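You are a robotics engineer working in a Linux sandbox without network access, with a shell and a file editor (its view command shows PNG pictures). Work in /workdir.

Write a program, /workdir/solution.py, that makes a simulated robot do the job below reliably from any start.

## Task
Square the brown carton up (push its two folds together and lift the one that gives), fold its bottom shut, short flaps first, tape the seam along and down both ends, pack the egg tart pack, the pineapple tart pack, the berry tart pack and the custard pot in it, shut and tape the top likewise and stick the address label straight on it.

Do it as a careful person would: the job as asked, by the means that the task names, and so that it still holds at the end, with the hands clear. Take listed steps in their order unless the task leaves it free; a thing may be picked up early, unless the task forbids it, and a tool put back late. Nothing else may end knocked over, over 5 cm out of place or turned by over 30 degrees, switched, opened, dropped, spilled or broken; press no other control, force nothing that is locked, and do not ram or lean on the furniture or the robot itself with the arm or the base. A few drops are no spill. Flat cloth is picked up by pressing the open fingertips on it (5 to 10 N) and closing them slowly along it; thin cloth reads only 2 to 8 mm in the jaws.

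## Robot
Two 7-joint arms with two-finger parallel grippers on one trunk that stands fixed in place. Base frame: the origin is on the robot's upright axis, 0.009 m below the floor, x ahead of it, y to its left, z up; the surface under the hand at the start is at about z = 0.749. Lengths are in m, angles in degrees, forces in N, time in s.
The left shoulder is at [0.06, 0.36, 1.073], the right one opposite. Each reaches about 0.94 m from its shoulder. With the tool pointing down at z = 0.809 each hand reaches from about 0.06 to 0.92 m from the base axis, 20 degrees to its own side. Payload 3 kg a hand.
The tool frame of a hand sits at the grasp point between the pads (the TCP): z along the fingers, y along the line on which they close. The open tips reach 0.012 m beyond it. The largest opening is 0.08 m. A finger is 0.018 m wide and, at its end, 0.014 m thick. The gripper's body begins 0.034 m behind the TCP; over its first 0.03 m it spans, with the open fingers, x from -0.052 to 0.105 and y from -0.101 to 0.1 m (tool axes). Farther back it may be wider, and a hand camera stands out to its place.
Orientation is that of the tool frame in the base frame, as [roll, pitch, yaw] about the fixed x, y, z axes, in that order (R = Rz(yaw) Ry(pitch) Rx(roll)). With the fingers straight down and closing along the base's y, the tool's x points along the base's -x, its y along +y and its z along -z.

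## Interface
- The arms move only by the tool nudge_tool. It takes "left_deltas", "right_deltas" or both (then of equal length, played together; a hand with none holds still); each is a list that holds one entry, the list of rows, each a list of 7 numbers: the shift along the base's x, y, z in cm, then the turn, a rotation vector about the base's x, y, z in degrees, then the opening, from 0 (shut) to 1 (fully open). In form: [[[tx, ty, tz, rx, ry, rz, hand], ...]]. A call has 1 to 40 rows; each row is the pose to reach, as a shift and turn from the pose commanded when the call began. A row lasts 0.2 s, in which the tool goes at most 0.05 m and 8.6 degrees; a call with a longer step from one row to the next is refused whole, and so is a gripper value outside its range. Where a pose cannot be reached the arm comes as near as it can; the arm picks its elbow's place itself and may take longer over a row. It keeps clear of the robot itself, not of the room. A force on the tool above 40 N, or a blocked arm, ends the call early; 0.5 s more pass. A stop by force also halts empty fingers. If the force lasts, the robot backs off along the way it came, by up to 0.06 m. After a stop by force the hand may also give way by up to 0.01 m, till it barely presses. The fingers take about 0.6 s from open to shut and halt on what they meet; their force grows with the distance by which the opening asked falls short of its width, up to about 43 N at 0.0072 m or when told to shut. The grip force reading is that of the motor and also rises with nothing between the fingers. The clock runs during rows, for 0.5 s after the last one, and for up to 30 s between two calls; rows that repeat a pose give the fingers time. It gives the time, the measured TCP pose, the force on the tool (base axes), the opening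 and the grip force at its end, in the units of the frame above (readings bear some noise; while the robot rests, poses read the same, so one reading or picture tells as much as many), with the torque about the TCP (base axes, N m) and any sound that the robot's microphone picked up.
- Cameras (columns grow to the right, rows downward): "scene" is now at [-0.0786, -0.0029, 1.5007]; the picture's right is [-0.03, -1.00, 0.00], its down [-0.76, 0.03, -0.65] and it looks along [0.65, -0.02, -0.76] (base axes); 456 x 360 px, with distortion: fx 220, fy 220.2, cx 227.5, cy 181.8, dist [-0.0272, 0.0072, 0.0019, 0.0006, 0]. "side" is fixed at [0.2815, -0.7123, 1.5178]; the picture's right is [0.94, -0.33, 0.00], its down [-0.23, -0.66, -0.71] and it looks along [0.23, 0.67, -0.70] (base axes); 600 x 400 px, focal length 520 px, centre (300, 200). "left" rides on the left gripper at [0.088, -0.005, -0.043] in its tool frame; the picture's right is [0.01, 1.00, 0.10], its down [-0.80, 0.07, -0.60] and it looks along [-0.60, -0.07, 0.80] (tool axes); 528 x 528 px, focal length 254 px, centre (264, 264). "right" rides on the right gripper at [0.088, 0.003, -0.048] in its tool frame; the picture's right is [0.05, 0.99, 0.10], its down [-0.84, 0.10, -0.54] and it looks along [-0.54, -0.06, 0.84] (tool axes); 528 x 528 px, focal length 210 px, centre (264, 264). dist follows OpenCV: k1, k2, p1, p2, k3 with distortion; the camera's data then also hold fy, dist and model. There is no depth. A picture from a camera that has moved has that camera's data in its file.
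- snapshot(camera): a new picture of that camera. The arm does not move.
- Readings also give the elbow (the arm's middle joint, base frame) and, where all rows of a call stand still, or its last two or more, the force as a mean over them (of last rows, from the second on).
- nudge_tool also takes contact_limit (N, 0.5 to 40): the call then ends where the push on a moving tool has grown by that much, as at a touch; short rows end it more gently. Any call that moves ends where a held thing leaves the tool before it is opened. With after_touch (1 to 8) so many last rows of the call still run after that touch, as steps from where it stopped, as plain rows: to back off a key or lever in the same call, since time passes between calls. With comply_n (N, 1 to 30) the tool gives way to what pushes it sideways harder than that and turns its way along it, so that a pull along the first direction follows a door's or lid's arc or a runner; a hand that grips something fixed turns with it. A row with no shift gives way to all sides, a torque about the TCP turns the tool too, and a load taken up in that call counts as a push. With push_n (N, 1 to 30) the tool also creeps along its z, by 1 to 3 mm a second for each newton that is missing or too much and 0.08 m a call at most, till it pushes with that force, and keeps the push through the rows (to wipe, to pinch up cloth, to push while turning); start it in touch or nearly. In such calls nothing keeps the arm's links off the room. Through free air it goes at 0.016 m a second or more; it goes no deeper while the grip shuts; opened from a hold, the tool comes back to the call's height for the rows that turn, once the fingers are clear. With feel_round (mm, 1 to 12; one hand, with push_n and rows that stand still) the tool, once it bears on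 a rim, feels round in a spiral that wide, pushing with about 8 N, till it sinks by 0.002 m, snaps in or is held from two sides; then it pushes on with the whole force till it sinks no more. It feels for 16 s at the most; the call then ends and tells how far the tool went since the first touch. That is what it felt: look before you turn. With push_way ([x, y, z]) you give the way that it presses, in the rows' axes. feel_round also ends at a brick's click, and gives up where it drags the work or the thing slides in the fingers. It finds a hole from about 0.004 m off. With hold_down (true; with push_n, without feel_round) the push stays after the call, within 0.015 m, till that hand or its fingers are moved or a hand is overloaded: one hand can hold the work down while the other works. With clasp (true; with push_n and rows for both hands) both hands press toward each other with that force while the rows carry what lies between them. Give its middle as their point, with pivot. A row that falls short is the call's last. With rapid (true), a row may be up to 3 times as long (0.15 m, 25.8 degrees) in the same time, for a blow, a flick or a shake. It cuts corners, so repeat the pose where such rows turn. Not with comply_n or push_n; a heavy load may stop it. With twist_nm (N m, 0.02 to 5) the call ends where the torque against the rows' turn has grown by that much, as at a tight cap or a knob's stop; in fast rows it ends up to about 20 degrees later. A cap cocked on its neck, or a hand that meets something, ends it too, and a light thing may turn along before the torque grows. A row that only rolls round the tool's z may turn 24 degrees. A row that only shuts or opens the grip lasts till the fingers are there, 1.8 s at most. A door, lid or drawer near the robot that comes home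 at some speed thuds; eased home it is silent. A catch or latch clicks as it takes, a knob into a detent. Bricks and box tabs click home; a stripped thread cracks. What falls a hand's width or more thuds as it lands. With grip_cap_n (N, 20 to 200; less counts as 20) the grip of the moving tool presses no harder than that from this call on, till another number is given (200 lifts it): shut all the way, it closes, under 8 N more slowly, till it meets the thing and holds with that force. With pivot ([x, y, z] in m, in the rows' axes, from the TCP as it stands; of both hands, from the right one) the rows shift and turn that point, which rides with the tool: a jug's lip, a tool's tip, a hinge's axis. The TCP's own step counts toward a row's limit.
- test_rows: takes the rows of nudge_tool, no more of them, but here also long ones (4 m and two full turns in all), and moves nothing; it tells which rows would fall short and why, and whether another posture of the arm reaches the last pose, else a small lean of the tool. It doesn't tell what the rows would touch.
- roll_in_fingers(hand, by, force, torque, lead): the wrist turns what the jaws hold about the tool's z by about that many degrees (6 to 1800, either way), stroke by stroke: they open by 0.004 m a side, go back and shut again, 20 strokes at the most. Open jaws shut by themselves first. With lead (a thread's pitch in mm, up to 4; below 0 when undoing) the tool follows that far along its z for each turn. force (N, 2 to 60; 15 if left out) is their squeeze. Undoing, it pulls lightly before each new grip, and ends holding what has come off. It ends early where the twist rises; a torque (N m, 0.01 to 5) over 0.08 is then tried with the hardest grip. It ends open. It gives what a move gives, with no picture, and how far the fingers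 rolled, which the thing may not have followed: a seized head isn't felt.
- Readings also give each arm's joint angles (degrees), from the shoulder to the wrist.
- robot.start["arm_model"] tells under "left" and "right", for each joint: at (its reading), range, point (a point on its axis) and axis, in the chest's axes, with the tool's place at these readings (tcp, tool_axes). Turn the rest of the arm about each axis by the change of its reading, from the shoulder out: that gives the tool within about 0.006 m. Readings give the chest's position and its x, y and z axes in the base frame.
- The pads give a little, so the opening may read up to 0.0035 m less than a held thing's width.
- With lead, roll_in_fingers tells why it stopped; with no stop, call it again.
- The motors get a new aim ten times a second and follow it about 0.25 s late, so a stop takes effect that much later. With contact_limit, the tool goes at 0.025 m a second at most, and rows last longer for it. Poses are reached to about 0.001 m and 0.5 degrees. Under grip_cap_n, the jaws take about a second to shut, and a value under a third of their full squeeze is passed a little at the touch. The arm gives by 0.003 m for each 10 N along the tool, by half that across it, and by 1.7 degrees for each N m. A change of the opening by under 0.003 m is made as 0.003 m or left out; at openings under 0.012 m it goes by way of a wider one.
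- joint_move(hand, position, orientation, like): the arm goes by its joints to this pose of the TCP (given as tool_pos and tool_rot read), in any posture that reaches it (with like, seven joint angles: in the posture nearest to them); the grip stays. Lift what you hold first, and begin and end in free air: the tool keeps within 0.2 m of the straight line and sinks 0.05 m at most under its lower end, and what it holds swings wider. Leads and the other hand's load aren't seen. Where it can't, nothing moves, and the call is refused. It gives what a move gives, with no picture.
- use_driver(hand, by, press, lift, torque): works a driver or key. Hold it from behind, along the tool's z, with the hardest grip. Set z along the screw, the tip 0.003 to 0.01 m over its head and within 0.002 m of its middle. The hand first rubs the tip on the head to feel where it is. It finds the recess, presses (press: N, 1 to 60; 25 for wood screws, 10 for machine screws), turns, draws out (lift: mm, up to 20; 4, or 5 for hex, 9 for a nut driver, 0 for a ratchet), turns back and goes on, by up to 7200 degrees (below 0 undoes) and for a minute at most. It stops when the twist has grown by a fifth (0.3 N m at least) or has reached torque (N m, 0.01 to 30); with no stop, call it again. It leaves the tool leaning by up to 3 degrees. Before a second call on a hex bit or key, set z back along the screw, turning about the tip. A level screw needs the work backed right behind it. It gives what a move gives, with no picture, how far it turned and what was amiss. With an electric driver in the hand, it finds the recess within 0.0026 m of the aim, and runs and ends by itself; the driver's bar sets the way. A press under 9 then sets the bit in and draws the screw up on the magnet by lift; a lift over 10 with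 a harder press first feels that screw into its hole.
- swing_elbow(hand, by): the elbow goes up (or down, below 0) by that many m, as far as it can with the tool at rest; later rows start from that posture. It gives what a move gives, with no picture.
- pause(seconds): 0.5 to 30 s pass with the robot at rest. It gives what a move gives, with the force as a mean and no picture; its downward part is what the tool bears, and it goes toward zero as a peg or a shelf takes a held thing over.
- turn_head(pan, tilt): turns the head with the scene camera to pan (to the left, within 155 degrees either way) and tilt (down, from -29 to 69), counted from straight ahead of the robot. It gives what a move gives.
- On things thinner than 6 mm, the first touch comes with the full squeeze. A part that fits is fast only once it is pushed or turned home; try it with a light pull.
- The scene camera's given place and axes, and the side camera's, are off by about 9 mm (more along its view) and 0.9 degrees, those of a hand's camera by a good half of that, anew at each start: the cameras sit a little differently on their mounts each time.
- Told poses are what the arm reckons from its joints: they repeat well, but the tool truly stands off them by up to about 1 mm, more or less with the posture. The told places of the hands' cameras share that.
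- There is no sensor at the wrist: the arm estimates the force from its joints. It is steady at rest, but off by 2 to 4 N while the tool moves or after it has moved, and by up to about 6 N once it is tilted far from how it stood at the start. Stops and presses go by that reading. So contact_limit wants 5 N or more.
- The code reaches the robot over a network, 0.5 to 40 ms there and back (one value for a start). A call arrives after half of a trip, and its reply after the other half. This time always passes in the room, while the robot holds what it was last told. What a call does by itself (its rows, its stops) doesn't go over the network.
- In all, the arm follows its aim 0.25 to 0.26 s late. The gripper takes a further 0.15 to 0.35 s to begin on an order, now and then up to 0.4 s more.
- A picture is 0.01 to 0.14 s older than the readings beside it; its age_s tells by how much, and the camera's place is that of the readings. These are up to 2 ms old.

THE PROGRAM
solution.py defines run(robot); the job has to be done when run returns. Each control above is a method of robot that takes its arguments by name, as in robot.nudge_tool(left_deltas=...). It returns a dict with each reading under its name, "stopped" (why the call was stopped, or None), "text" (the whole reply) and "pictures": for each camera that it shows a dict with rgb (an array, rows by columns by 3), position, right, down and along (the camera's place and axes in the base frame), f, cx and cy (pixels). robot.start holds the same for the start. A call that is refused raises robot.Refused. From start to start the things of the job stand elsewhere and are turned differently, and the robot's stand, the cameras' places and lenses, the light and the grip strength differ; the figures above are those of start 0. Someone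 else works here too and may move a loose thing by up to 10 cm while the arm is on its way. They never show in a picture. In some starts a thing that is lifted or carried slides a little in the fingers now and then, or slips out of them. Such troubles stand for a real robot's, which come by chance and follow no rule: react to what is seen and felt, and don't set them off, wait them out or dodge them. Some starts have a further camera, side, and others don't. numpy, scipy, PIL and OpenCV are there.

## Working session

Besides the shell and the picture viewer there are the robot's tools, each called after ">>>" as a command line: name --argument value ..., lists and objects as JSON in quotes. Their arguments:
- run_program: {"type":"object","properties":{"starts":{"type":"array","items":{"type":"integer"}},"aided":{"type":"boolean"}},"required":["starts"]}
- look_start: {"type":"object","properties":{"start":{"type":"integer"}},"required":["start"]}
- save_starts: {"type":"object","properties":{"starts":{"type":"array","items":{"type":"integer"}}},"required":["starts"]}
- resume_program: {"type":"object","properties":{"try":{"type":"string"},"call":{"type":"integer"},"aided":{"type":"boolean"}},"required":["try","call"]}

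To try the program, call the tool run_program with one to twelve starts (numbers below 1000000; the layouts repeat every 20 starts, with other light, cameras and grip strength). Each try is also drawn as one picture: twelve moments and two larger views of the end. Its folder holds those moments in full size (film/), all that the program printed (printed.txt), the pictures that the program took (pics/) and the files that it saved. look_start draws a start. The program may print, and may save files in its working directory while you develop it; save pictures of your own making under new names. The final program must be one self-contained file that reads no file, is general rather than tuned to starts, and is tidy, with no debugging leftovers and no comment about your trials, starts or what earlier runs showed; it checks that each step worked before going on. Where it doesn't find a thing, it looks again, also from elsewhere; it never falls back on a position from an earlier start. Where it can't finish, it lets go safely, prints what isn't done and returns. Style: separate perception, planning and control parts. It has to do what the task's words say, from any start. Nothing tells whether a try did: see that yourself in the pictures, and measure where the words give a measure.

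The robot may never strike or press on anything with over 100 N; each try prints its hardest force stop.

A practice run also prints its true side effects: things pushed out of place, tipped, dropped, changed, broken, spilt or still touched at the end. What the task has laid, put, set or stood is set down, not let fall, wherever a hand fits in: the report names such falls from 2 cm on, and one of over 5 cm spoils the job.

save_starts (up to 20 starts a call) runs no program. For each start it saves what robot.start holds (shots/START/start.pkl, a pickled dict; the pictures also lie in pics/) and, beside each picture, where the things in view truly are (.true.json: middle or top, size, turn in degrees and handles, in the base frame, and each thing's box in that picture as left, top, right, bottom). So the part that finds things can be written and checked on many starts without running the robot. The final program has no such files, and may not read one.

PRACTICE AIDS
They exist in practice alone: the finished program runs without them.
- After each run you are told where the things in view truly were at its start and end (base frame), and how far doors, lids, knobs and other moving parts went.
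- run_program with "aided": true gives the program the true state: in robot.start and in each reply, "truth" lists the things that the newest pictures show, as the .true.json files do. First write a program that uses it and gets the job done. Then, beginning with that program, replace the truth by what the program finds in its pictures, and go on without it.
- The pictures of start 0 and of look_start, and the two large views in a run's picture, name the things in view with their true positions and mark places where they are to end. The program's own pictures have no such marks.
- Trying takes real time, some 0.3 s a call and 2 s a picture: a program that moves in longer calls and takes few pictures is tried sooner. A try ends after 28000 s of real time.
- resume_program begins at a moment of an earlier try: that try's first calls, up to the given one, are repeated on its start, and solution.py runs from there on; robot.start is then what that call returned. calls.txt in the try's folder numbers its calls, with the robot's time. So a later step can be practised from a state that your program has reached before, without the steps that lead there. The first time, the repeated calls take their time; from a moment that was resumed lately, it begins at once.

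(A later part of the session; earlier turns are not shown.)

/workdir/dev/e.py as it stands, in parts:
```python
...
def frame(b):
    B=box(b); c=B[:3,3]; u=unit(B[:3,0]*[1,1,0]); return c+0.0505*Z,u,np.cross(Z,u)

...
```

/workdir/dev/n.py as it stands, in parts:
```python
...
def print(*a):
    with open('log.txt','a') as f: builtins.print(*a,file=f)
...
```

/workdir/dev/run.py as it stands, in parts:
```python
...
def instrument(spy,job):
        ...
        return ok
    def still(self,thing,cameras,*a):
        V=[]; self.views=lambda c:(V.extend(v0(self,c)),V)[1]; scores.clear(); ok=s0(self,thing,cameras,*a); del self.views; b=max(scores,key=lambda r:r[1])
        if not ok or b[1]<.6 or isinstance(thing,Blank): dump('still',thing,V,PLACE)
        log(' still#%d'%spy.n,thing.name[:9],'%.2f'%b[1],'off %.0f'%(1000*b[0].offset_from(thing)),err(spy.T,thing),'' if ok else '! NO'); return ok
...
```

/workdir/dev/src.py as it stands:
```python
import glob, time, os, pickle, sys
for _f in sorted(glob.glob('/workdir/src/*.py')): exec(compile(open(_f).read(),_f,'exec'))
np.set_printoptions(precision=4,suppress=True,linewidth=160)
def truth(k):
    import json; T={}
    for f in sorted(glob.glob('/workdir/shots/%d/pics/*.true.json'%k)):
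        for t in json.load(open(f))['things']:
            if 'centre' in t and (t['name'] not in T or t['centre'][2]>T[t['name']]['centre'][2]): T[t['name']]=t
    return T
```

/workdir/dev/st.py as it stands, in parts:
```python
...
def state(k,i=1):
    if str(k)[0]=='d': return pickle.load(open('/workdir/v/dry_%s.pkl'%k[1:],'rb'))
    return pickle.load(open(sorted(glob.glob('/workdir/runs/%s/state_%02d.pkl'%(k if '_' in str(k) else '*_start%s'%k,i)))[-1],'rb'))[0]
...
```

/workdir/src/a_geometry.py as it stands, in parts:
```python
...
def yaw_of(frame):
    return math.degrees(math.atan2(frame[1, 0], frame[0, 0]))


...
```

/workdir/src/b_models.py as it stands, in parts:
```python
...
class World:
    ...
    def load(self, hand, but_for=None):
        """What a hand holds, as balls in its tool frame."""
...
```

>>> run_program --starts '[25,34,36,37,38,39]' --aided true

```text
start 25: the program ran to its end; ended at 169 s after 99 calls; force stops 0; side effects: none; picture: runs/078_start25/film.png
truly, at the start (base frame, m): brown carton middle [0.459, 0.139, 0.751], turned -86.0 degrees; egg tart pack middle [0.433, 0.339, 0.767], turned 92.0 degrees; brown carton inside top [0.414, 0.136, 0.832], turned -86.0 degrees; pineapple tart pack middle [0.327, 0.371, 0.767], turned 104.0 degrees; berry tart pack middle [0.519, 0.355, 0.767], turned -72.0 degrees; custard pot middle [0.637, 0.301, 0.777], turned 56.0 degrees; address label middle [0.76, -0.189, 0.824], turned -86.0 degrees; folded white t-shirt middle [0.452, 0.61, 0.798], turned -86.0 degrees; folded white t-shirt middle [0.462, 0.619, 0.778], turned -84.0 degrees; folded white t-shirt middle [0.459, 0.609, 0.758], turned -87.0 degrees; brown carton back wall middle [0.471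, -0.02, 0.76], turned to 178.0 degrees (shut 90.0, open 0.0); brown carton right wall middle [0.474, -0.06, 0.753], turned to 2.0 degrees (shut 90.0, open 0.0); brown carton back top flap middle [0.562, -0.013, 0.76], turned to 0.0 degrees (shut 90.0, open 0.0); brown carton back bottom flap middle [0.38, -0.027, 0.76], turned to 0.0 degrees (shut 90.0, open 0.0); brown carton right bottom flap middle [0.387, -0.067, 0.753], turned to -0.0 degrees (shut 90.0, open 0.0); red tape gun middle [0.505, -0.241, 0.778], turned 34.0 degrees
truly, at the end (base frame, m): brown carton middle [0.459, 0.139, 0.751], turned -86.0 degrees; egg tart pack middle [0.67, 0.161, 0.767], turned 93.0 degrees; brown carton inside top [0.414, 0.136, 0.832], turned -86.0 degrees; pineapple tart pack middle [0.327, 0.371, 0.767], turned 104.0 degrees; berry tart pack middle [0.519, 0.355, 0.767], turned -72.0 degrees; custard pot middle [0.637, 0.301, 0.777], turned 56.0 degrees; address label middle [0.76, -0.189, 0.824], turned -86.0 degrees; brown carton left wall middle [0.456, 0.179, 0.757], turned to 2.0 degrees (shut 90.0, open 0.0); brown carton right wall middle [0.474, -0.06, 0.753], turned to 2.0 degrees (shut 90.0, open 0.0); brown carton left bottom flap middle [0.369, 0.173, 0.757], turned to 0.0 degrees (shut 90.0, open 0.0); brown carton right top flap middle [0.561, -0.054, 0.753], turned to -0.0 degrees (shut 90.0, open 0.0); brown carton right bottom flap middle [0.387, -0.067, 0.753], turned to -0.0 degrees (shut 90.0, open 0.0); brown carton left top flap middle [0.543, 0.186, 0.757], turned to 0.0 degrees (shut 90.0, open 0.0); brown carton back wall middle [0.471, -0.02, 0.76], turned to 178.0 degrees (shut 90.0, open 0.0); red tape gun middle [0.571, -0.3, 0.778], turned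 60.0 degrees; brown carton back top flap middle [0.562, -0.013, 0.76], turned to 0.0 degrees (shut 90.0, open 0.0)
truly, parts that move: brown carton back wall turns from 90 (shut) to 0 (open) degrees: 178 at the start, 178 to 178 on the way, 178 at the end; brown carton right wall turns from 90 (shut) to 0 (open) degrees: 2 at the start, 2 to 2 on the way, 2 at the end; brown carton back top flap turns from 90 (shut) to 0 (open) degrees: 0 at the start, 0 to 0 on the way, 0 at the end; brown carton back bottom flap turns from 90 (shut) to 0 (open) degrees: 0 at the start, 0 to 0 on the way, 0 at the end; brown carton right bottom flap turns from 90 (shut) to 0 (open) degrees: -0 at the start, -0 to -0 on the way, -0 at the end; brown carton left wall turns from 90 (shut) to 0 (open) degrees: 2 at the start, 2 to 2 on the way, 2 at the end; brown carton left top flap turns from 90 (shut) to 0 (open) degrees: 0 at the start, 0 to 0 on the way, 0 at the end; brown carton left bottom flap turns from 90 (shut) to 0 (open) degrees: 0 at the start, 0 to 0 on the way, 0 at the end
crash at 1

start 34: the program ran to its end; ended at 143 s after 98 calls; force stops 0; side effects: none; picture: runs/078_start34/film.png
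truly, at the start (base frame, m): brown carton middle [0.663, 0.035, 0.749], turned -125.0 degrees; egg tart pack middle [0.573, 0.277, 0.765], turned 68.0 degrees; brown carton inside top [0.626, 0.061, 0.831], turned -125.0 degrees; pineapple tart pack middle [0.696, 0.249, 0.765], turned -139.0 degrees; berry tart pack middle [0.452, 0.233, 0.765], turned 99.0 degrees; custard pot middle [0.778, 0.228, 0.775], turned 102.0 degrees; address label middle [0.863, -0.335, 0.823], turned -102.0 degrees; brown carton back top flap middle [0.645, -0.148, 0.759], turned to 0.0 degrees (shut 90.0, open 0.0); brown carton back wall middle [0.57, -0.096, 0.759], turned to 178.0 degrees (shut 90.0, open 0.0); brown carton left bottom flap middle [0.614, 0.118, 0.756], turned to 0.0 degrees (shut 90.0, open 0.0); brown carton front bottom flap middle [0.588, 0.088, 0.749], turned to 0.0 degrees (shut 90.0, open 0.0); folded white t-shirt middle [0.614, 0.519, 0.797], turned -91.0 degrees; brown carton back bottom flap middle [0.496, -0.043, 0.759], turned to 0.0 degrees (shut 90.0, open 0.0); brown carton right bottom flap middle [0.476, -0.078, 0.752], turned to -0.0 degrees (shut 90.0, open 0.0); red tape gun middle [0.624, -0.322, 0.777], turned -9.0 degrees; folded white t-shirt middle [0.625, 0.527, 0.776], turned -90.0 degrees
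truly, at the end (base frame, m): brown carton middle [0.663, 0.035, 0.749], turned -125.0 degrees; egg tart pack middle [0.573, 0.277, 0.765], turned 68.0 degrees; brown carton inside top [0.626, 0.061, 0.831], turned -125.0 degrees; pineapple tart pack middle [0.696, 0.249, 0.765], turned -139.0 degrees; berry tart pack middle [0.452, 0.233, 0.765], turned 99.0 degrees; custard pot middle [0.811, 0.3, 0.775], turned 102.0 degrees; address label middle [0.863, -0.335, 0.823], turned -102.0 degrees; brown carton left wall middle [0.686, 0.068, 0.756], turned to 2.0 degrees (shut 90.0, open 0.0); brown carton right wall middle [0.547, -0.128, 0.752], turned to 2.0 degrees (shut 90.0, open 0.0); brown carton left top flap middle [0.757, 0.017, 0.756], turned to 0.0 degrees (shut 90.0, open 0.0); brown carton left bottom flap middle [0.614, 0.118, 0.756], turned to 0.0 degrees (shut 90.0, open 0.0); brown carton right top flap middle [0.619, -0.179, 0.752], turned to -0.0 degrees (shut 90.0, open 0.0); brown carton right bottom flap middle [0.476, -0.078, 0.752], turned to -0.0 degrees (shut 90.0, open 0.0); brown carton back wall middle [0.57, -0.096, 0.759], turned to 178.0 degrees (shut 90.0, open 0.0); brown carton back top flap middle [0.645, -0.148, 0.759], turned to 0.0 degrees (shut 90.0, open 0.0); brown carton back bottom flap middle [0.496, -0.043, 0.759], turned to 0.0 degrees (shut 90.0, open 0.0)
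truly, parts that move: brown carton back top flap turns from 90 (shut) to 0 (open) degrees: 0 at the start, 0 to 0 on the way, 0 at the end; brown carton back wall turns from 90 (shut) to 0 (open) degrees: 178 at the start, 178 to 178 on the way, 178 at the end; brown carton left bottom flap turns from 90 (shut) to 0 (open) degrees: 0 at the start, 0 to 0 on the way, 0 at the end; brown carton front bottom flap turns from 90 (shut) to 0 (open) degrees: 0 at the start, 0 to 0 on the way, 0 at the end; brown carton back bottom flap turns from 90 (shut) to 0 (open) degrees: 0 at the start, 0 to 0 on the way, 0 at the end; brown carton right bottom flap turns from 90 (shut) to 0 (open) degrees: -0 at the start, -0 to -0 on the way, -0 at the end; brown carton left wall turns from 90 (shut) to 0 (open) degrees: 2 at the start, 2 to 2 on the way, 2 at the end; brown carton left top flap turns from 90 (shut) to 0 (open) degrees: 0 at the start, 0 to 0 on the way, 0 at the end
crash at 1

start 36: the program ran to its end; ended at 201 s after 133 calls; force stops 0; side effects: none; picture: runs/078_start36/film.png
truly, at the start (base frame, m): brown carton middle [0.473, -0.025, 0.738], turned -85.0 degrees; egg tart pack middle [0.32, 0.179, 0.755], turned 76.0 degrees; brown carton inside top [0.428, -0.029, 0.82], turned -85.0 degrees; pineapple tart pack middle [0.437, 0.176, 0.755], turned -5.0 degrees; berry tart pack middle [0.695, -0.012, 0.755], turned 99.0 degrees; custard pot middle [0.549, 0.128, 0.763], turned 94.0 degrees; address label middle [0.735, -0.339, 0.812], turned -105.0 degrees; brown carton back wall middle [0.487, -0.184, 0.748], turned to 178.0 degrees (shut 90.0, open 0.0); brown carton back bottom flap middle [0.396, -0.192, 0.748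], turned to 0.0 degrees (shut 90.0, open 0.0); red tape gun middle [0.487, -0.379, 0.766], turned 18.0 degrees; brown carton back top flap middle [0.578, -0.176, 0.748], turned to 0.0 degrees (shut 90.0, open 0.0); brown carton left wall middle [0.469, 0.015, 0.745], turned to 2.0 degrees (shut 90.0, open 0.0); brown carton left top flap middle [0.556, 0.023, 0.745], turned to 0.0 degrees (shut 90.0, open 0.0); folded white t-shirt middle [0.472, 0.45, 0.786], turned -88.0 degrees; brown carton front bottom flap middle [0.382, -0.033, 0.738], turned to 0.0 degrees (shut 90.0, open 0.0); brown carton left bottom flap middle [0.382, 0.008, 0.745], turned to 0.0 degrees (shut 90.0, open 0.0)
truly, at the end (base frame, m): brown carton middle [0.473, -0.025, 0.738], turned -85.0 degrees; egg tart pack middle [0.32, 0.179, 0.755], turned 76.0 degrees; brown carton inside top [0.428, -0.029, 0.82], turned -85.0 degrees; pineapple tart pack middle [0.67, 0.181, 0.755], turned -5.0 degrees; berry tart pack middle [0.75, 0.081, 0.755], turned 129.0 degrees; custard pot middle [0.77, 0.24, 0.763], turned 94.0 degrees; address label middle [0.735, -0.339, 0.812], turned -105.0 degrees; brown carton right wall middle [0.491, -0.224, 0.741], turned to 2.0 degrees (shut 90.0, open 0.0); brown carton left wall middle [0.469, 0.015, 0.745], turned to 2.0 degrees (shut 90.0, open 0.0); brown carton left bottom flap middle [0.382, 0.008, 0.745], turned to 0.0 degrees (shut 90.0, open 0.0); brown carton right top flap middle [0.578, -0.216, 0.741], turned to -0.0 degrees (shut 90.0, open 0.0); brown carton right bottom flap middle [0.404, -0.232, 0.741], turned to -0.0 degrees (shut 90.0, open 0.0); brown carton left top flap middle [0.556, 0.023, 0.745], turned to 0.0 degrees (shut 90.0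, open 0.0); brown carton back wall middle [0.487, -0.184, 0.748], turned to 178.0 degrees (shut 90.0, open 0.0); red tape gun middle [0.572, -0.439, 0.766], turned 15.0 degrees; brown carton back top flap middle [0.578, -0.176, 0.748], turned to 0.0 degrees (shut 90.0, open 0.0)
truly, parts that move: brown carton back wall turns from 90 (shut) to 0 (open) degrees: 178 at the start, 178 to 178 on the way, 178 at the end; brown carton back bottom flap turns from 90 (shut) to 0 (open) degrees: 0 at the start, 0 to 0 on the way, 0 at the end; brown carton back top flap turns from 90 (shut) to 0 (open) degrees: 0 at the start, 0 to 0 on the way, 0 at the end; brown carton left wall turns from 90 (shut) to 0 (open) degrees: 2 at the start, 2 to 2 on the way, 2 at the end; brown carton left top flap turns from 90 (shut) to 0 (open) degrees: 0 at the start, 0 to 0 on the way, 0 at the end; brown carton front bottom flap turns from 90 (shut) to 0 (open) degrees: 0 at the start, 0 to 0 on the way, 0 at the end; brown carton left bottom flap turns from 90 (shut) to 0 (open) degrees: 0 at the start, 0 to 0 on the way, 0 at the end; brown carton front top flap turns from 90 (shut) to 0 (open) degrees: 0 at the start, 0 to 0 on the way, 0 at the end
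crash at 1

start 37: the program ran to its end; ended at 196 s after 138 calls; force stops 0; side effects: none; picture: runs/078_start37/film.png
truly, at the start (base frame, m): brown carton middle [0.471, 0.002, 0.741], turned -83.0 degrees; egg tart pack middle [0.322, 0.223, 0.755], turned -81.0 degrees; brown carton inside top [0.426, -0.003, 0.822], turned -83.0 degrees; pineapple tart pack middle [0.504, 0.204, 0.755], turned 85.0 degrees; berry tart pack middle [0.423, 0.199, 0.755], turned 80.0 degrees; custard pot middle [0.656, 0.045, 0.769], turned -151.0 degrees; address label middle [0.859, -0.314, 0.814], turned -88.0 degrees; folded white t-shirt middle [0.482, 0.473, 0.788], turned -89.0 degrees; folded white t-shirt middle [0.493, 0.481, 0.768], turned -88.0 degrees; folded white t-shirt middle [0.489, 0.471, 0.748], turned -91.0 degrees; brown carton back top flap middle [0.58, -0.146, 0.75], turned to 0.0 degrees (shut 90.0, open 0.0); brown carton right top flap middle [0.581, -0.187, 0.743], turned to -0.0 degrees (shut 90.0, open 0.0); white t-shirt middle [0.812, 0.467, 0.785], its own corners (two of the hem, then the upper outer ends) [[0.911, 0.426, 0.741], [0.879, 0.443, 0.74], [0.908, 0.508, 0.77], [0.907, 0.494, 0.743]], the middle of its top edge [0.753, 0.487, 0.818], 12% lying open; brown carton back wall middle [0.489, -0.157, 0.75], turned to 178.0 degrees (shut 90.0, open 0.0); brown carton right wall middle [0.494, -0.197, 0.743], turned to 2.0 degrees (shut 90.0, open 0.0); red tape gun middle [0.471, -0.373, 0.768], turned 3.0 degrees
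truly, at the end (base frame, m): brown carton middle [0.471, 0.002, 0.741], turned -83.0 degrees; egg tart pack middle [0.322, 0.223, 0.755], turned -81.0 degrees; brown carton inside top [0.426, -0.003, 0.822], turned -83.0 degrees; pineapple tart pack middle [0.53, 0.221, 0.755], turned 85.0 degrees; berry tart pack middle [0.631, 0.18, 0.755], turned 139.0 degrees; custard pot middle [0.656, 0.045, 0.769], turned -151.0 degrees; address label middle [0.859, -0.314, 0.814], turned -88.0 degrees; brown carton right wall middle [0.494, -0.197, 0.743], turned to 2.0 degrees (shut 90.0, open 0.0); brown carton left wall middle [0.466, 0.042, 0.747], turned to 2.0 degrees (shut 90.0, open 0.0); brown carton right bottom flap middle [0.407, -0.207, 0.743], turned to -0.0 degrees (shut 90.0, open 0.0); brown carton left top flap middle [0.553, 0.052, 0.747], turned to 0.0 degrees (shut 90.0, open 0.0); brown carton left bottom flap middle [0.379, 0.031, 0.747], turned to 0.0 degrees (shut 90.0, open 0.0); brown carton right top flap middle [0.581, -0.187, 0.743], turned to -0.0 degrees (shut 90.0, open 0.0); brown carton back wall middle [0.489, -0.157, 0.75], turned to 178.0 degrees (shut 90.0, open 0.0); brown carton back bottom flap middle [0.399, -0.168, 0.75], turned to 0.0 degrees (shut 90.0, open 0.0); brown carton back top flap middle [0.58, -0.146, 0.75], turned to 0.0 degrees (shut 90.0, open 0.0)
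truly, parts that move: brown carton back top flap turns from 90 (shut) to 0 (open) degrees: 0 at the start, 0 to 0 on the way, 0 at the end; brown carton right top flap turns from 90 (shut) to 0 (open) degrees: -0 at the start, -0 to -0 on the way, -0 at the end; brown carton back wall turns from 90 (shut) to 0 (open) degrees: 178 at the start, 178 to 178 on the way, 178 at the end; brown carton right wall turns from 90 (shut) to 0 (open) degrees: 2 at the start, 2 to 2 on the way, 2 at the end; brown carton left top flap turns from 90 (shut) to 0 (open) degrees: 0 at the start, 0 to 0 on the way, 0 at the end; brown carton left wall turns from 90 (shut) to 0 (open) degrees: 2 at the start, 2 to 2 on the way, 2 at the end; brown carton front top flap turns from 90 (shut) to 0 (open) degrees: 0 at the start, 0 to 0 on the way, 0 at the end; brown carton left bottom flap turns from 90 (shut) to 0 (open) degrees: 0 at the start, 0 to 0 on the way, 0 at the end
Trouble: a move was cut short (stopped in row 4 (left hand): the held thing left the tool; the commanded pose is now the measured one).
crash at 1

start 38: the program ran to its end; ended at 165 s after 95 calls; force stops 0; side effects: none; picture: runs/078_start38/film.png
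truly, at the start (base frame, m): brown carton middle [0.512, 0.053, 0.748], turned -96.0 degrees; egg tart pack middle [0.534, 0.258, 0.762], turned 99.0 degrees; brown carton inside top [0.468, 0.058, 0.83], turned -96.0 degrees; pineapple tart pack middle [0.444, 0.27, 0.762], turned -87.0 degrees; berry tart pack middle [0.342, 0.177, 0.762], turned 90.0 degrees; custard pot middle [0.607, 0.272, 0.774], turned -94.0 degrees; address label middle [0.73, -0.329, 0.822], turned -59.0 degrees; carton leaflet middle [0.781, 0.008, 0.879], turned -95.0 degrees; brown carton back top flap middle [0.587, -0.115, 0.758], turned to 0.0 degrees (shut 90.0, open 0.0); brown carton left wall middle [0.516, 0.093, 0.755], turned to 2.0 degrees (shut 90.0, open 0.0); brown carton left bottom flap middle [0.429, 0.102, 0.755], turned to 0.0 degrees (shut 90.0, open 0.0); brown carton back wall middle [0.497, -0.106, 0.758], turned to 178.0 degrees (shut 90.0, open 0.0); folded white t-shirt middle [0.506, 0.525, 0.795], turned -93.0 degrees; brown carton left top flap middle [0.603, 0.085, 0.755], turned to 0.0 degrees (shut 90.0, open 0.0); folded white t-shirt middle [0.518, 0.532, 0.775], turned -92.0 degrees; brown carton front bottom flap middle [0.421, 0.062, 0.748], turned to 0.0 degrees (shut 90.0, open 0.0)
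truly, at the end (base frame, m): brown carton middle [0.512, 0.053, 0.748], turned -96.0 degrees; egg tart pack middle [0.31, 0.02, 0.762], turned 69.0 degrees; brown carton inside top [0.468, 0.058, 0.83], turned -96.0 degrees; pineapple tart pack middle [0.444, 0.27, 0.762], turned -87.0 degrees; berry tart pack middle [0.342, 0.177, 0.762], turned 90.0 degrees; custard pot middle [0.607, 0.272, 0.774], turned -94.0 degrees; address label middle [0.73, -0.329, 0.822], turned -59.0 degrees; brown carton left wall middle [0.516, 0.093, 0.755], turned to 2.0 degrees (shut 90.0, open 0.0); brown carton right wall middle [0.493, -0.146, 0.751], turned to 2.0 degrees (shut 90.0, open 0.0); brown carton left bottom flap middle [0.429, 0.102, 0.755], turned to 0.0 degrees (shut 90.0, open 0.0); brown carton right top flap middle [0.58, -0.154, 0.751], turned to -0.0 degrees (shut 90.0, open 0.0); brown carton left top flap middle [0.603, 0.085, 0.755], turned to 0.0 degrees (shut 90.0, open 0.0); brown carton right bottom flap middle [0.406, -0.137, 0.751], turned to -0.0 degrees (shut 90.0, open 0.0); red tape gun middle [0.53, -0.361, 0.775], turned 0.0 degrees; brown carton back wall middle [0.497, -0.106, 0.758], turned to 178.0 degrees (shut 90.0, open 0.0); brown carton back top flap middle [0.587, -0.115, 0.758], turned to 0.0 degrees (shut 90.0, open 0.0)
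truly, parts that move: brown carton back top flap turns from 90 (shut) to 0 (open) degrees: 0 at the start, 0 to 0 on the way, 0 at the end; brown carton left wall turns from 90 (shut) to 0 (open) degrees: 2 at the start, 2 to 2 on the way, 2 at the end; brown carton left bottom flap turns from 90 (shut) to 0 (open) degrees: 0 at the start, 0 to 0 on the way, 0 at the end; brown carton back wall turns from 90 (shut) to 0 (open) degrees: 178 at the start, 178 to 178 on the way, 178 at the end; brown carton left top flap turns from 90 (shut) to 0 (open) degrees: 0 at the start, 0 to 0 on the way, 0 at the end; brown carton front bottom flap turns from 90 (shut) to 0 (open) degrees: 0 at the start, 0 to 0 on the way, 0 at the end; brown carton front top flap turns from 90 (shut) to 0 (open) degrees: 0 at the start, 0 to 0 on the way, 0 at the end; brown carton back bottom flap turns from 90 (shut) to 0 (open) degrees: 0 at the start, 0 to 0 on the way, 0 at the end
crash at 1

start 39: the program ran to its end; ended at 183 s after 131 calls; force stops 3, the hardest at 77 N; side effects: pineapple tarts is still touched; picture: runs/078_start39/film.png
truly, at the start (base frame, m): brown carton middle [0.658, -0.056, 0.742], turned -90.0 degrees; egg tart pack middle [0.531, 0.155, 0.756], turned -87.0 degrees; brown carton inside top [0.613, -0.056, 0.823], turned -90.0 degrees; pineapple tart pack middle [0.639, 0.128, 0.756], turned -110.0 degrees; berry tart pack middle [0.743, 0.163, 0.756], turned -91.0 degrees; custard pot middle [0.867, -0.081, 0.767], turned 55.0 degrees; address label middle [0.875, -0.457, 0.815], turned -60.0 degrees; brown carton back bottom flap middle [0.568, -0.216, 0.751], turned to 0.0 degrees (shut 90.0, open 0.0); brown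 carton right bottom flap middle [0.572, -0.257, 0.745], turned to -0.0 degrees (shut 90.0, open 0.0); brown carton back wall middle [0.659, -0.216, 0.751], turned to 178.0 degrees (shut 90.0, open 0.0); folded white t-shirt middle [0.685, 0.39, 0.789], turned -93.0 degrees; brown carton front bottom flap middle [0.567, -0.057, 0.742], turned to 0.0 degrees (shut 90.0, open 0.0); folded white t-shirt middle [0.696, 0.397, 0.769], turned -92.0 degrees; folded white t-shirt middle [0.692, 0.388, 0.749], turned -95.0 degrees; brown carton left bottom flap middle [0.57, -0.016, 0.748], turned to 0.0 degrees (shut 90.0, open 0.0); brown carton back top flap middle [0.75, -0.215, 0.751], turned to 0.0 degrees (shut 90.0, open 0.0)
truly, at the end (base frame, m): brown carton middle [0.658, -0.056, 0.742], turned -90.0 degrees; egg tart pack middle [0.531, 0.155, 0.756], turned -87.0 degrees; brown carton inside top [0.613, -0.056, 0.823], turned -90.0 degrees; pineapple tart pack middle [0.645, 0.136, 0.755], turned -112.0 degrees; berry tart pack middle [0.743, 0.163, 0.756], turned -91.0 degrees; custard pot middle [0.867, -0.081, 0.767], turned 55.0 degrees; address label middle [0.875, -0.457, 0.815], turned -60.0 degrees; brown carton right wall middle [0.659, -0.256, 0.745], turned to 2.0 degrees (shut 90.0, open 0.0); brown carton left wall middle [0.658, -0.016, 0.748], turned to 2.0 degrees (shut 90.0, open 0.0); brown carton right bottom flap middle [0.572, -0.257, 0.745], turned to -0.0 degrees (shut 90.0, open 0.0); brown carton left top flap middle [0.745, -0.015, 0.748], turned to 0.0 degrees (shut 90.0, open 0.0); brown carton right top flap middle [0.747, -0.255, 0.745], turned to -0.0 degrees (shut 90.0, open 0.0); brown carton left bottom flap middle [0.57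, -0.016, 0.748], turned to 0.0 degrees (shut 90.0, open 0.0); brown carton back wall middle [0.659, -0.216, 0.751], turned to 178.0 degrees (shut 90.0, open 0.0); red tape gun middle [0.531, -0.461, 0.769], turned 0.0 degrees; brown carton back bottom flap middle [0.568, -0.216, 0.751], turned to 0.0 degrees (shut 90.0, open 0.0)
truly, parts that move: brown carton back bottom flap turns from 90 (shut) to 0 (open) degrees: 0 at the start, 0 to 0 on the way, 0 at the end; brown carton right bottom flap turns from 90 (shut) to 0 (open) degrees: -0 at the start, -0 to -0 on the way, -0 at the end; brown carton back wall turns from 90 (shut) to 0 (open) degrees: 178 at the start, 178 to 178 on the way, 178 at the end; brown carton front bottom flap turns from 90 (shut) to 0 (open) degrees: 0 at the start, 0 to 0 on the way, 0 at the end; brown carton left bottom flap turns from 90 (shut) to 0 (open) degrees: 0 at the start, 0 to 0 on the way, 0 at the end; brown carton back top flap turns from 90 (shut) to 0 (open) degrees: 0 at the start, 0 to 0 on the way, 0 at the end; brown carton left wall turns from 90 (shut) to 0 (open) degrees: 2 at the start, 2 to 2 on the way, 2 at the end; brown carton left top flap turns from 90 (shut) to 0 (open) degrees: 0 at the start, 0 to 0 on the way, 0 at the end
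Trouble: a move was cut short (stopped in row 4 (left hand): the force on the tool passed its limit at 77 N (the readings are from after the stop); the commanded pose is now the measured one).
Trouble: a move was cut short (stopped in row 4 (left hand): the force on the tool passed its limit at 63 N (the readings are from after the stop); the commanded pose is now the measured one).
Trouble: a move was cut short (stopped in row 4 (left hand): the force on the tool passed its limit at 71 N (the readings are from after the stop); the commanded pose is now the measured one).
gave up at 1 square the carton up
```

```bash
cd /workdir/dev && tail -5 ../runs/078_start25/log.txt; ./lg 078_start39 0 1 220; ./ov 078 37
```

```text
  File "/workdir/src/g_job.py", line 174, in open_blank
    expect(self.eyes.still_there(blank, CAMERAS, within=0.025), "the carton has been moved")
           ~~~~~~~~~~~~~~~~~~~~~^^^^^^^^^^^^^^^^^^^^^^^^^^^^^^
TypeError: instrument.<locals>.still() got an unexpected keyword argument 'within'

== 0 find the things @0 t0 (0s)
 see#42 berry tar sllllllrrrrrr 0.48 moved 0 err 0.8,-1.0,-89.6 ! FAILED
 h 0.7406 (0.7400) work [ 0.548 -0.078] egg 1.0,-0.0,0.2 pin 1.0,-0.3,-0.6 ber 0.8,-1.0,-89.6 cus -0.0,0.2,-0.0 tap -0.3,-0.6,-0.3 add -0.7,-1.0,-0.0 fla 0.2,0.4,0.5
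== 1 square the carton up @42 t52 (53s)
 still#48 pineapple 0.94 off 0 err 1.0,-0.3,-0.6 
 .49 near L[1,0,0] w62.9 
 still#51 pineapple 0.97 off 1 err 1.0,-0.3,-0.6 
 .52 expect(not touch(*[down],limit=10 L[0,0,0] w62.9 
 still#54 pineapple 0.68 off 1 err 1.0,-0.3,-0.6 
 .55 grip({hand: thing[width] - SQUEEZE L[0,0,0] w50.2g9 
 .56 leave L[0,0,-2] w50.2g9 
 .58 near L[0,0,0] w50.2g9 
 .59 touch(*[down]) L[0,0,0] w50.2g9 !{'stopped': 'row 11 (left hand): touch'}
 .60 grip({hand: opening}) L[0,0,0] w63.2 
 .61 leave]) L[0,0,0] w63.2 
 see#63 pineapple l 0.95 moved 0 err 0.0,-0.1,-0.4 
 still#70 tape gun 0.77 off 1 err -0.3,-0.6,-0.3 
 .71 near R[0,-1,1] w50.0 
 still#73 tape gun 0.54 off 2 err -0.3,-0.6,-0.3 
 .74 expect(not touch(*[down],limit=10 R[1,-1,3] w50.0 
 still#76 tape gun 0.59 off 2 err -0.3,-0.6,-0.3 
 .77 grip({hand: 0},grip_cap_n=200) R[1,-2,1] w21.9g25 
 .78 leave R[2,-1,-5] w21.9g25 
 .80 near R[2,-2,-2] w21.9g24 
 .81 touch(*[down]) R[0,-2,-1] w21.9g25 !{'stopped': 'row 11 (right hand): touch'}
 .82 grip({hand: opening}) R[1,-2,0] w50.0 
 .83 leave]) R[2,0,-1] w50.0 
 see#85 tape gun r 0.76 moved 2 err -0.7,0.2,-0.3 
 still#94 flat cart 0.68 off 7 err 0.2,0.4,0.5 
 .95 near][:-1]) L[-1,0,6] w50.2g1 R[1,-2,-1] w50.0 !{'stopped': 'row 4 (left hand): the force on the tool passed its limit at 77 N (the readings are from after the stop)'}
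!! Trouble: a move was cut short (stopped in row 4 (left hand): the force on the tool passed its limit at 77 N (the readings are from after the stop); the commanded pose is now the measured one).
 .97 withdraw(hand) L[0,0,-1] w50.2 
 .98 withdraw(hand) R[-1,-1,-1] w50.0 
 .101 world.carton = eyes.locate(world.c L[0,1,1] w79.9 R[0,-2,2] w79.9 
 see#105 flat cart lrs 0.90 moved 1 err -0.5,0.3,0.4 
 still#112 flat cart 0.71 off 8 err -0.5,0.3,0.4 
 .113 near][:-1]) L[0,0,0] w50.0 R[-1,-1,-1] w50.0 !{'stopped': 'row 4 (left hand): the force on the tool passed its limit at 63 N (the readings are from after the stop)'}
!! Trouble: a move was cut short (stopped in row 4 (left hand): the force on the tool passed its limit at 63 N (the readings are from after the stop); the commanded pose is now the measured one).
 .115 withdraw(hand) L[0,0,-1] w50.0 
 .116 withdraw(hand) R[1,-1,-2] w50.0 
 .119 world.carton = eyes.locate(world.c L[0,-1,0] w79.9 R[2,-3,0] w79.9 
 see#123 flat cart lrs 0.87 moved 0 err -0.6,0.4,0.3 
 still#130 flat cart 0.66 off 6 err -0.6,0.4,0.3 
 .131 near][:-1]) L[-1,0,0] w50.0 R[1,-3,3] w50.0 !{'stopped': 'row 4 (left hand): the force on the tool passed its limit at 71 N (the readings are from after the stop)'}
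!! Trouble: a move was cut short (stopped in row 4 (left hand): the force on the tool passed its limit at 71 N (the readings are from after the stop); the commanded pose is now the measured one).
!!! gave up 3 attempts have failed
--- 37
1: .73 move([leave],0.1) L[0,-1,-1] w48.8 !{'row 4 (left hand): the held thing left the tool'}
1:!!! Traceback (most recent call last):
1:TypeError: instrument.<locals>.still() got an unexpected keyword argument 'within'
```

```bash
cd /workdir/dev && sed -i 's/def still(self,thing,cameras,\*a):/def still(self,thing,cameras,*a,**k):/; s/ok=s0(self,thing,cameras,\*a)/ok=s0(self,thing,cameras,*a,**k)/' run.py && sed -n '/^def fit(/,$p' ../src/c_perception.py; python3 - <<'E'
from st import *
J=state('078_start39',99); W=J.world
for t in W.goods: print(t.name,t.frame[:3,3].round(3),round(yaw_of(t.frame)),{k:round(v,4) for k,v in t.measures.items()})
E
```

```text
def fit(thing, views, freedoms, others=(), reaches=(0.025, 0.015, 0.008, 0.004, 0.004)):
    """A copy of the thing whose outline lies on the pictures' edges, and the part of the outline that does."""
    def corners_of(twin):
        return np.vstack([block.corners() for block in twin.coloured_blocks()])

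    nearest = [min(map(view.distance, thing.coloured_blocks())) for view in views]
    for reach in reaches:
        blocks, corners = thing.coloured_blocks(), corners_of(thing)
        variants = np.array([corners_of(thing.varied(name, 1)) for name in freedoms])
        slopes, gaps = [np.zeros((0, len(freedoms)))], [np.zeros(0)]
        for view, near in zip(views, nearest):
            mixes, normals = outline(view, blocks, others)
            if len(mixes):
                spots = view.project(mixes @ corners)
                gaps.append(find_edges(view, thing.colour, spots, normals, max(2, round(reach * view.lens[0, 0] / near))))
                slopes.append(((view.project(mixes @ variants) - spots) * normals).sum(2).T)
        slopes, gaps, change = np.vstack(slopes), np.nan_to_num(np.hstack(gaps), nan=1e4), np.zeros(len(freedoms))
        for scale in np.geomspace(reach * 400, reach * 150, 6):
            weighted = slopes.T / (1 + ((gaps - slopes @ change) / scale) ** 2) * (gaps < 1e3)
            change = np.linalg.solve(weighted @ slopes + 0.05 * np.eye(len(freedoms)), weighted @ gaps)
        for name, steps in zip(freedoms, change):
            thing = thing.varied(name, steps)
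    return thing, (abs(gaps - slopes @ change) < 2).sum() / (len(gaps) + 4)


def find_table(views, height):
    """The table, as a block whose x axis points away from the robot."""
    green = ndimage.binary_opening(colour_share(views, "table", TABLE_GRID + height * Z) > 0.45)
    if not green.any():
        raise Trouble("the table is not to be seen")
    parts = ndimage.label(ndimage.binary_dilation(green, iterations=5))[0] * green
    cells = TABLE_GRID[parts == np.bincount(parts[green]).argmax()]
    frame = turn(Z, wrap(cv2.minAreaRect(np.float32(cells[:, :2]))[2], 90))
    cells = at(inv(frame), cells)
    return Block(frame, cells.min(0), cells.max(0) + height * Z)


def before_leaflet(spots, stacks):
    """Which points of upright stacks lie before and above the leaning board on which most of the spots lie."""
    if len(spots) < 30:
        return False
    first, second, third = spots[np.random.default_rng(0).integers(len(spots), size=(3, 300))]
    normals = np.cross(second - first, third - first)
    on_plane = abs(((spots[:, None] - first) * normals).sum(2)) < 0.004 * norm(normals, axis=1)
    spots = spots[on_plane[:, on_plane.sum(0).argmax()]]
    normal = np.linalg.svd(spots - spots.mean(0), full_matrices=False)[2][2]
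    to_board = inv(aim(spots.mean(0), normal * normal[2], Z))
    _, across, before = np.moveaxis(at(to_board, stacks), -1, 0)
    low, high = np.percentile(at(to_board, spots)[:, 1], (1, 99))
    return (len(spots) > 25) & (across > low - 0.07) & (across < high + 0.07) & (before > 0.01) & (before[:, :1] < 0.015)


class Clutter:
    """Whatever stands on the table without being part of the job.

    Space counts as taken unless a picture shows the table, the leaflet or a known thing through it.
    """
    LAYERS = 30

    def __init__(self, views, spots, table, known):
        def showing(masks, points):
            return np.sum([pick(mask, view.project(points)) for view, mask in zip(views, masks)], axis=0)

        self.origin = TABLE_GRID[0, 0] + 2 * table.half[2] * Z
        cells = TABLE_GRID + self.origin[2] * Z
        green = [ndimage.binary_opening(view.mask("table in any light") & ~view.covered) for view in views]
        shapes = [view.silhouette(known) for view in views]
        unknown = [~(shape | view.covered) for view, shape in zip(views, shapes)]
        bare = (showing(green, cells) > 0) | (showing(unknown, cells) < 2)
        under = np.min([block.distance(TABLE_GRID + block.frame[2, 3] * Z) for block in known], axis=0) < 0.018
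        doubtful = ndimage.binary_opening((table.distance(cells - 0.1 * Z) < -0.01) & ~bare & ~under, np.ones((3, 3)))
        stacks = cells[doubtful][:, None] + np.arange(self.LAYERS)[:, None] * CELL * Z
        raised = spots[(spots[:, 2] > self.origin[2] + 0.02) & (table.distance(spots - 0.35 * Z) < 0)]
        raised = raised[np.min([block.distance(raised) for block in known], axis=0) > 0.015]
        empty = (showing(green, stacks).cumsum(1) + showing(shapes, stacks) > 0) | before_leaflet(raised, stacks)
        taken = np.zeros(bare.shape + (self.LAYERS + 14,), bool)
        taken[doubtful, :self.LAYERS] = np.maximum.accumulate(~empty[:, ::-1], axis=1)[:, ::-1]
        taken[-1] = True
        self.field = (ndimage.distance_transform_edt(~taken) - 0.5) * CELL

    def distance(self, points):
        return ndimage.map_coordinates(self.field, np.moveaxis(points - self.origin, -1, 0) / CELL, order=1, mode="nearest")


def right_way_round(blank, views):
    """The blank, or a copy turned half round, whichever has its slots where the pictures show dark lines."""
    def contrast(twin):
        lines = [pick(view.hsv[..., 2] * ~view.covered, view.project(at(twin.frame, twin.SLOTS))) for view in views]
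        return ((np.median(lines, axis=1) - np.min(lines, axis=1)) * np.all(lines, axis=1)).sum()

    return max(blank, blank.but(blank.frame @ turn(Z, 180)), key=contrast)


def fits_best(world, thing, rivals, views):
    """Whether no other form of a thing agrees clearly better with the pictures."""
    own, *others = (fit(form, views, PLACE, world.hiding(thing), (0.004,))[1] for form in (thing, *rivals))
    return own > max(others) - 0.04


def taped_length(views, face, length):
    """How much of a face's x axis, up to a length, shows tape: of a fuller colour than the card beside it, or glaring."""
    def paleness(view, sideways):
        spots = [[(along, side, 0) for side in sideways] for along in np.arange(0.001, length, 0.002)]
        return 1.01 - np.median(pick(view.hsv[..., 1], view.project(at(face, spots))), axis=1)

    taped = [abs(paleness(view, (-0.012, 0, 0.012)) / paleness(view, (-0.055, -0.04, 0.04, 0.055)) - 1) > 0.2
             for view in views if unit(view.frame[:3, 3] - face[:3, 3]) @ face[:3, 2] > 0.3]
    return length * np.any(taped, axis=0).mean()


def recognise(world, thing, views, freedoms=PLACE, anywhere=False):
    """Update a thing from pictures, seeking it where it was or anywhere on the table. Gives the fit, 0 if it is poor."""
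    starts = [thing]
    if anywhere:
        level = world.height + (thing.FEEDER_HEIGHT if thing is world.label else 0)
        starts += guess(thing, views, TABLE_GRID[world.table.distance(TABLE_GRID + 0.5 * Z) < 0.03] + level * Z)
    twin, score = max((fit(start, views, freedoms, world.hiding(thing)) for start in starts), key=lambda found: found[1])
    if score < GOOD_FIT:
        return 0
    thing.become(right_way_round(twin, views) if isinstance(thing, Blank) and anywhere else twin)
    return score


def take_stock(world, views, spots):
    """Fill in the world from pictures of the whole table. Gives the names of the things that they don't show."""
    world.table = find_table(views, world.height)
    known_size = [world.gun, world.label, world.carton]
    missing = [thing.name for thing in known_size if not recognise(world, thing, views, PLACE + ("z",), anywhere=True)]
    if missing:
        return missing
    levels = np.array([thing.frame[2, 3] for thing in known_size]) - (0, Label.FEEDER_HEIGHT, 0)
    world.height = np.median(levels)
    for thing in world.goods:
        if not recognise(world, thing, views, PLACE + tuple(thing.measures), anywhere=True):
            missing.append(thing.name)
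    if missing:
        return missing
    packs = world.goods[:3]
    common_size = {measure: np.median([pack[measure] for pack in packs]) for measure in packs[0].measures}
    for pack in packs:
        pack.measures = common_size
        recognise(world, pack, views)
    for thing, level in zip(known_size, levels):
        thing.frame = shift(0, 0, world.height - level) @ thing.frame
        recognise(world, thing, views)
    table = world.table = find_table(views, world.height)
    feeder = world.feeder = world.label.feeder()
    side_table = Block(table.frame, table.half * (-1, 1, -1) + 0.02 * Y, table.half + (0, 0.6, 0.06))
    world.fixed = [table, side_table, feeder, Clutter(views, spots, table, world.blocks() + world.label.blocks() + [feeder])]
    return []


egg tart pack [0.531 0.154 0.741] -87 {'length': np.float64(0.1003), 'width': np.float64(0.0514), 'height': np.float64(0.0315)}
pineapple tart pack [0.61  0.16  0.741] 70 {'length': np.float64(0.1003), 'width': np.float64(0.0514), 'height': np.float64(0.0315)}
berry tart pack [0.742 0.162 0.741] -1 {'length': np.float64(0.1003), 'width': np.float64(0.0514), 'height': np.float64(0.0315)}
custard pot [ 0.867 -0.081  0.741] 6 {'width': np.float64(0.0528)}
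```

View /workdir/runs/078_start39/film.png

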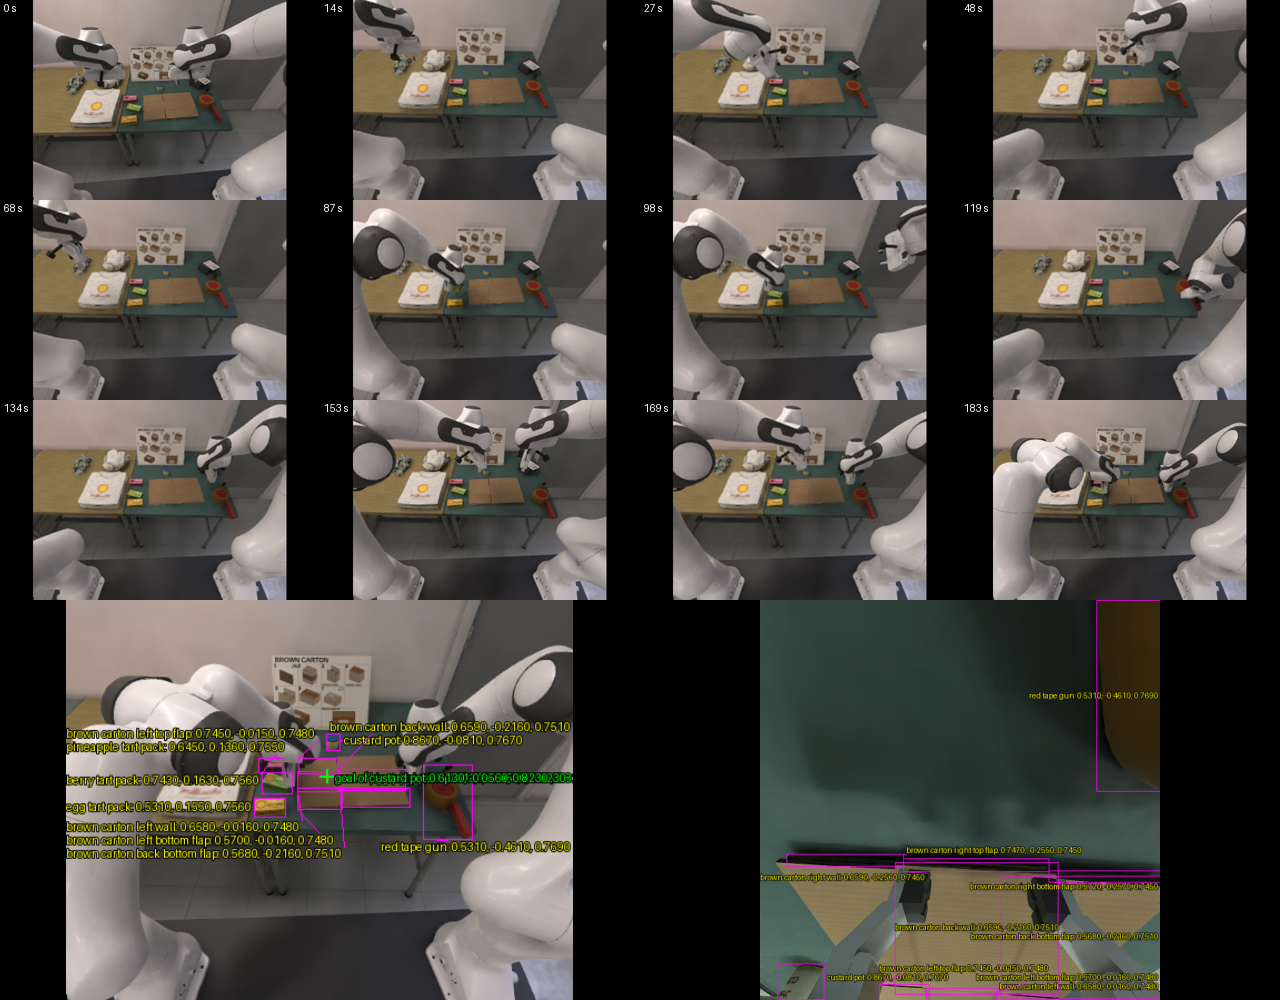

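```bash
cd /workdir/dev && python3 - <<'E'
from st import *
for f in sorted(glob.glob('/workdir/runs/078_start39/[sl][to][io]*.pkl'),key=lambda f:f[-8:]):
    D=pickle.load(open(f,'rb')); print(f[-14:],D['T']['pineapple tart pack']['centre'],D['T']['pineapple tart pack']['yaw'])
E
sed -n '86,96p' ../runs/078_start39/calls.txt | cut -c1-150; grep -h "has been moved\|no longer where" -B4 ../runs/07[012]*/log.txt | grep -v "^ reach" | cut -c1-110 | head -50
```

```text
/look_0063.pkl [0.61, 0.16, 0.756] -110.0
still_0073.pkl [0.61, 0.16, 0.756] -110.0
still_0076.pkl [0.61, 0.16, 0.756] -110.0
/look_0085.pkl [0.61, 0.16, 0.756] -110.0
still_0094.pkl [0.61, 0.16, 0.756] -110.0
/look_0105.pkl [0.645, 0.136, 0.756] -112.0
still_0112.pkl [0.645, 0.136, 0.756] -112.0
/look_0123.pkl [0.645, 0.136, 0.756] -112.0
still_0130.pkl [0.645, 0.136, 0.756] -112.0
86 128.8 s nudge_tool
87 131.5 s joint_move
88 134.0 s joint_move
89 135.8 s joint_move
90 137.6 s joint_move
91 138.7 s pause
92 138.7 s snapshot
93 138.7 s snapshot
94 138.8 s snapshot
95 140.4 s nudge_tool
96 142.0 s pause
  .64 grip(openings) R[1, -1, 0] w50.0  
 still#70 tape gun 0.75 off 0 err 0.2,0.1,-0.4 
  .71 move([near], 0.12) R[1, -1, -1] w50.0  
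 still#73 tape gun 0.46 off 2 err 0.2,0.1,-0.4 ! NO
!! Trouble: the tape gun has been moved.
--
  .90 grip(openings) R[2, 0, 0] w50.0  
 still#96 tape gun 0.74 off 1 err -1.2,-0.2,-0.4 
  .97 move([near], 0.12) R[-1, -3, 0] w50.0  
 still#99 tape gun 0.47 off 3 err -1.2,-0.2,-0.4 ! NO
!! Trouble: the tape gun has been moved.
--
  .116 grip(openings) R[0, 0, 1] w50.0  
 still#122 tape gun 0.76 off 1 err -1.1,-0.1,-0.4 
  .123 move([near], 0.12) R[-1, -1, -2] w50.0  
 still#125 tape gun 0.48 off 3 err -1.1,-0.1,-0.4 ! NO
!! Trouble: the tape gun has been moved.
--
  .142 grip(openings) R[2, -1, 2] w50.0  
 still#148 tape gun 0.75 off 1 err -1.1,-0.1,-0.4 
  .149 move([near], 0.12) R[2, 0, 0] w50.0  
 still#151 tape gun 0.48 off 3 err -1.1,-0.1,-0.4 ! NO
!! Trouble: the tape gun has been moved.
--
  .43 grip(openings) R[0, 0, 0] w50.2  
 still#46 tape gun 0.62 off 2 err -1.1,0.5,-0.2 
  .47 move([near], 0.12) R[0, 0, 2] w50.2  
 still#49 tape gun 0.48 off 2 err -1.1,0.5,-0.2 ! NO
!! Trouble: the tape gun has been moved.
--
  .66 grip(openings) R[-1, 0, 0] w50.2  
 still#72 tape gun 0.65 off 2 err -1.2,-0.1,-0.5 
  .73 move([near], 0.12) R[1, 0, 1] w50.2  
 still#75 tape gun 0.46 off 1 err -1.2,-0.1,-0.5 ! NO
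!! Trouble: the tape gun has been moved.
--
  .92 grip(openings) R[0, 1, -1] w50.2  
 still#98 tape gun 0.63 off 1 err -1.2,-0.2,-0.5 
  .99 move([near], 0.12) R[-1, 0, 1] w50.2  
 still#101 tape gun 0.44 off 1 err -1.2,-0.2,-0.5 ! NO
!! Trouble: the tape gun has been moved.
--
  .118 grip(openings) R[0, 0, 0] w50.2  
 still#124 tape gun 0.62 off 1 err -1.4,0.0,-0.4 
  .125 move([near], 0.12) R[2, 2, 0] w50.2  
 still#127 tape gun 0.44 off 1 err -1.4,0.0,-0.4 ! NO
!! Trouble: the tape gun has been moved.
--
  .44 grip(openings) L[0, 1, 0] w68.0  
 still#48 egg tart  0.90 off 1 err -0.8,0.2,0.6 
```

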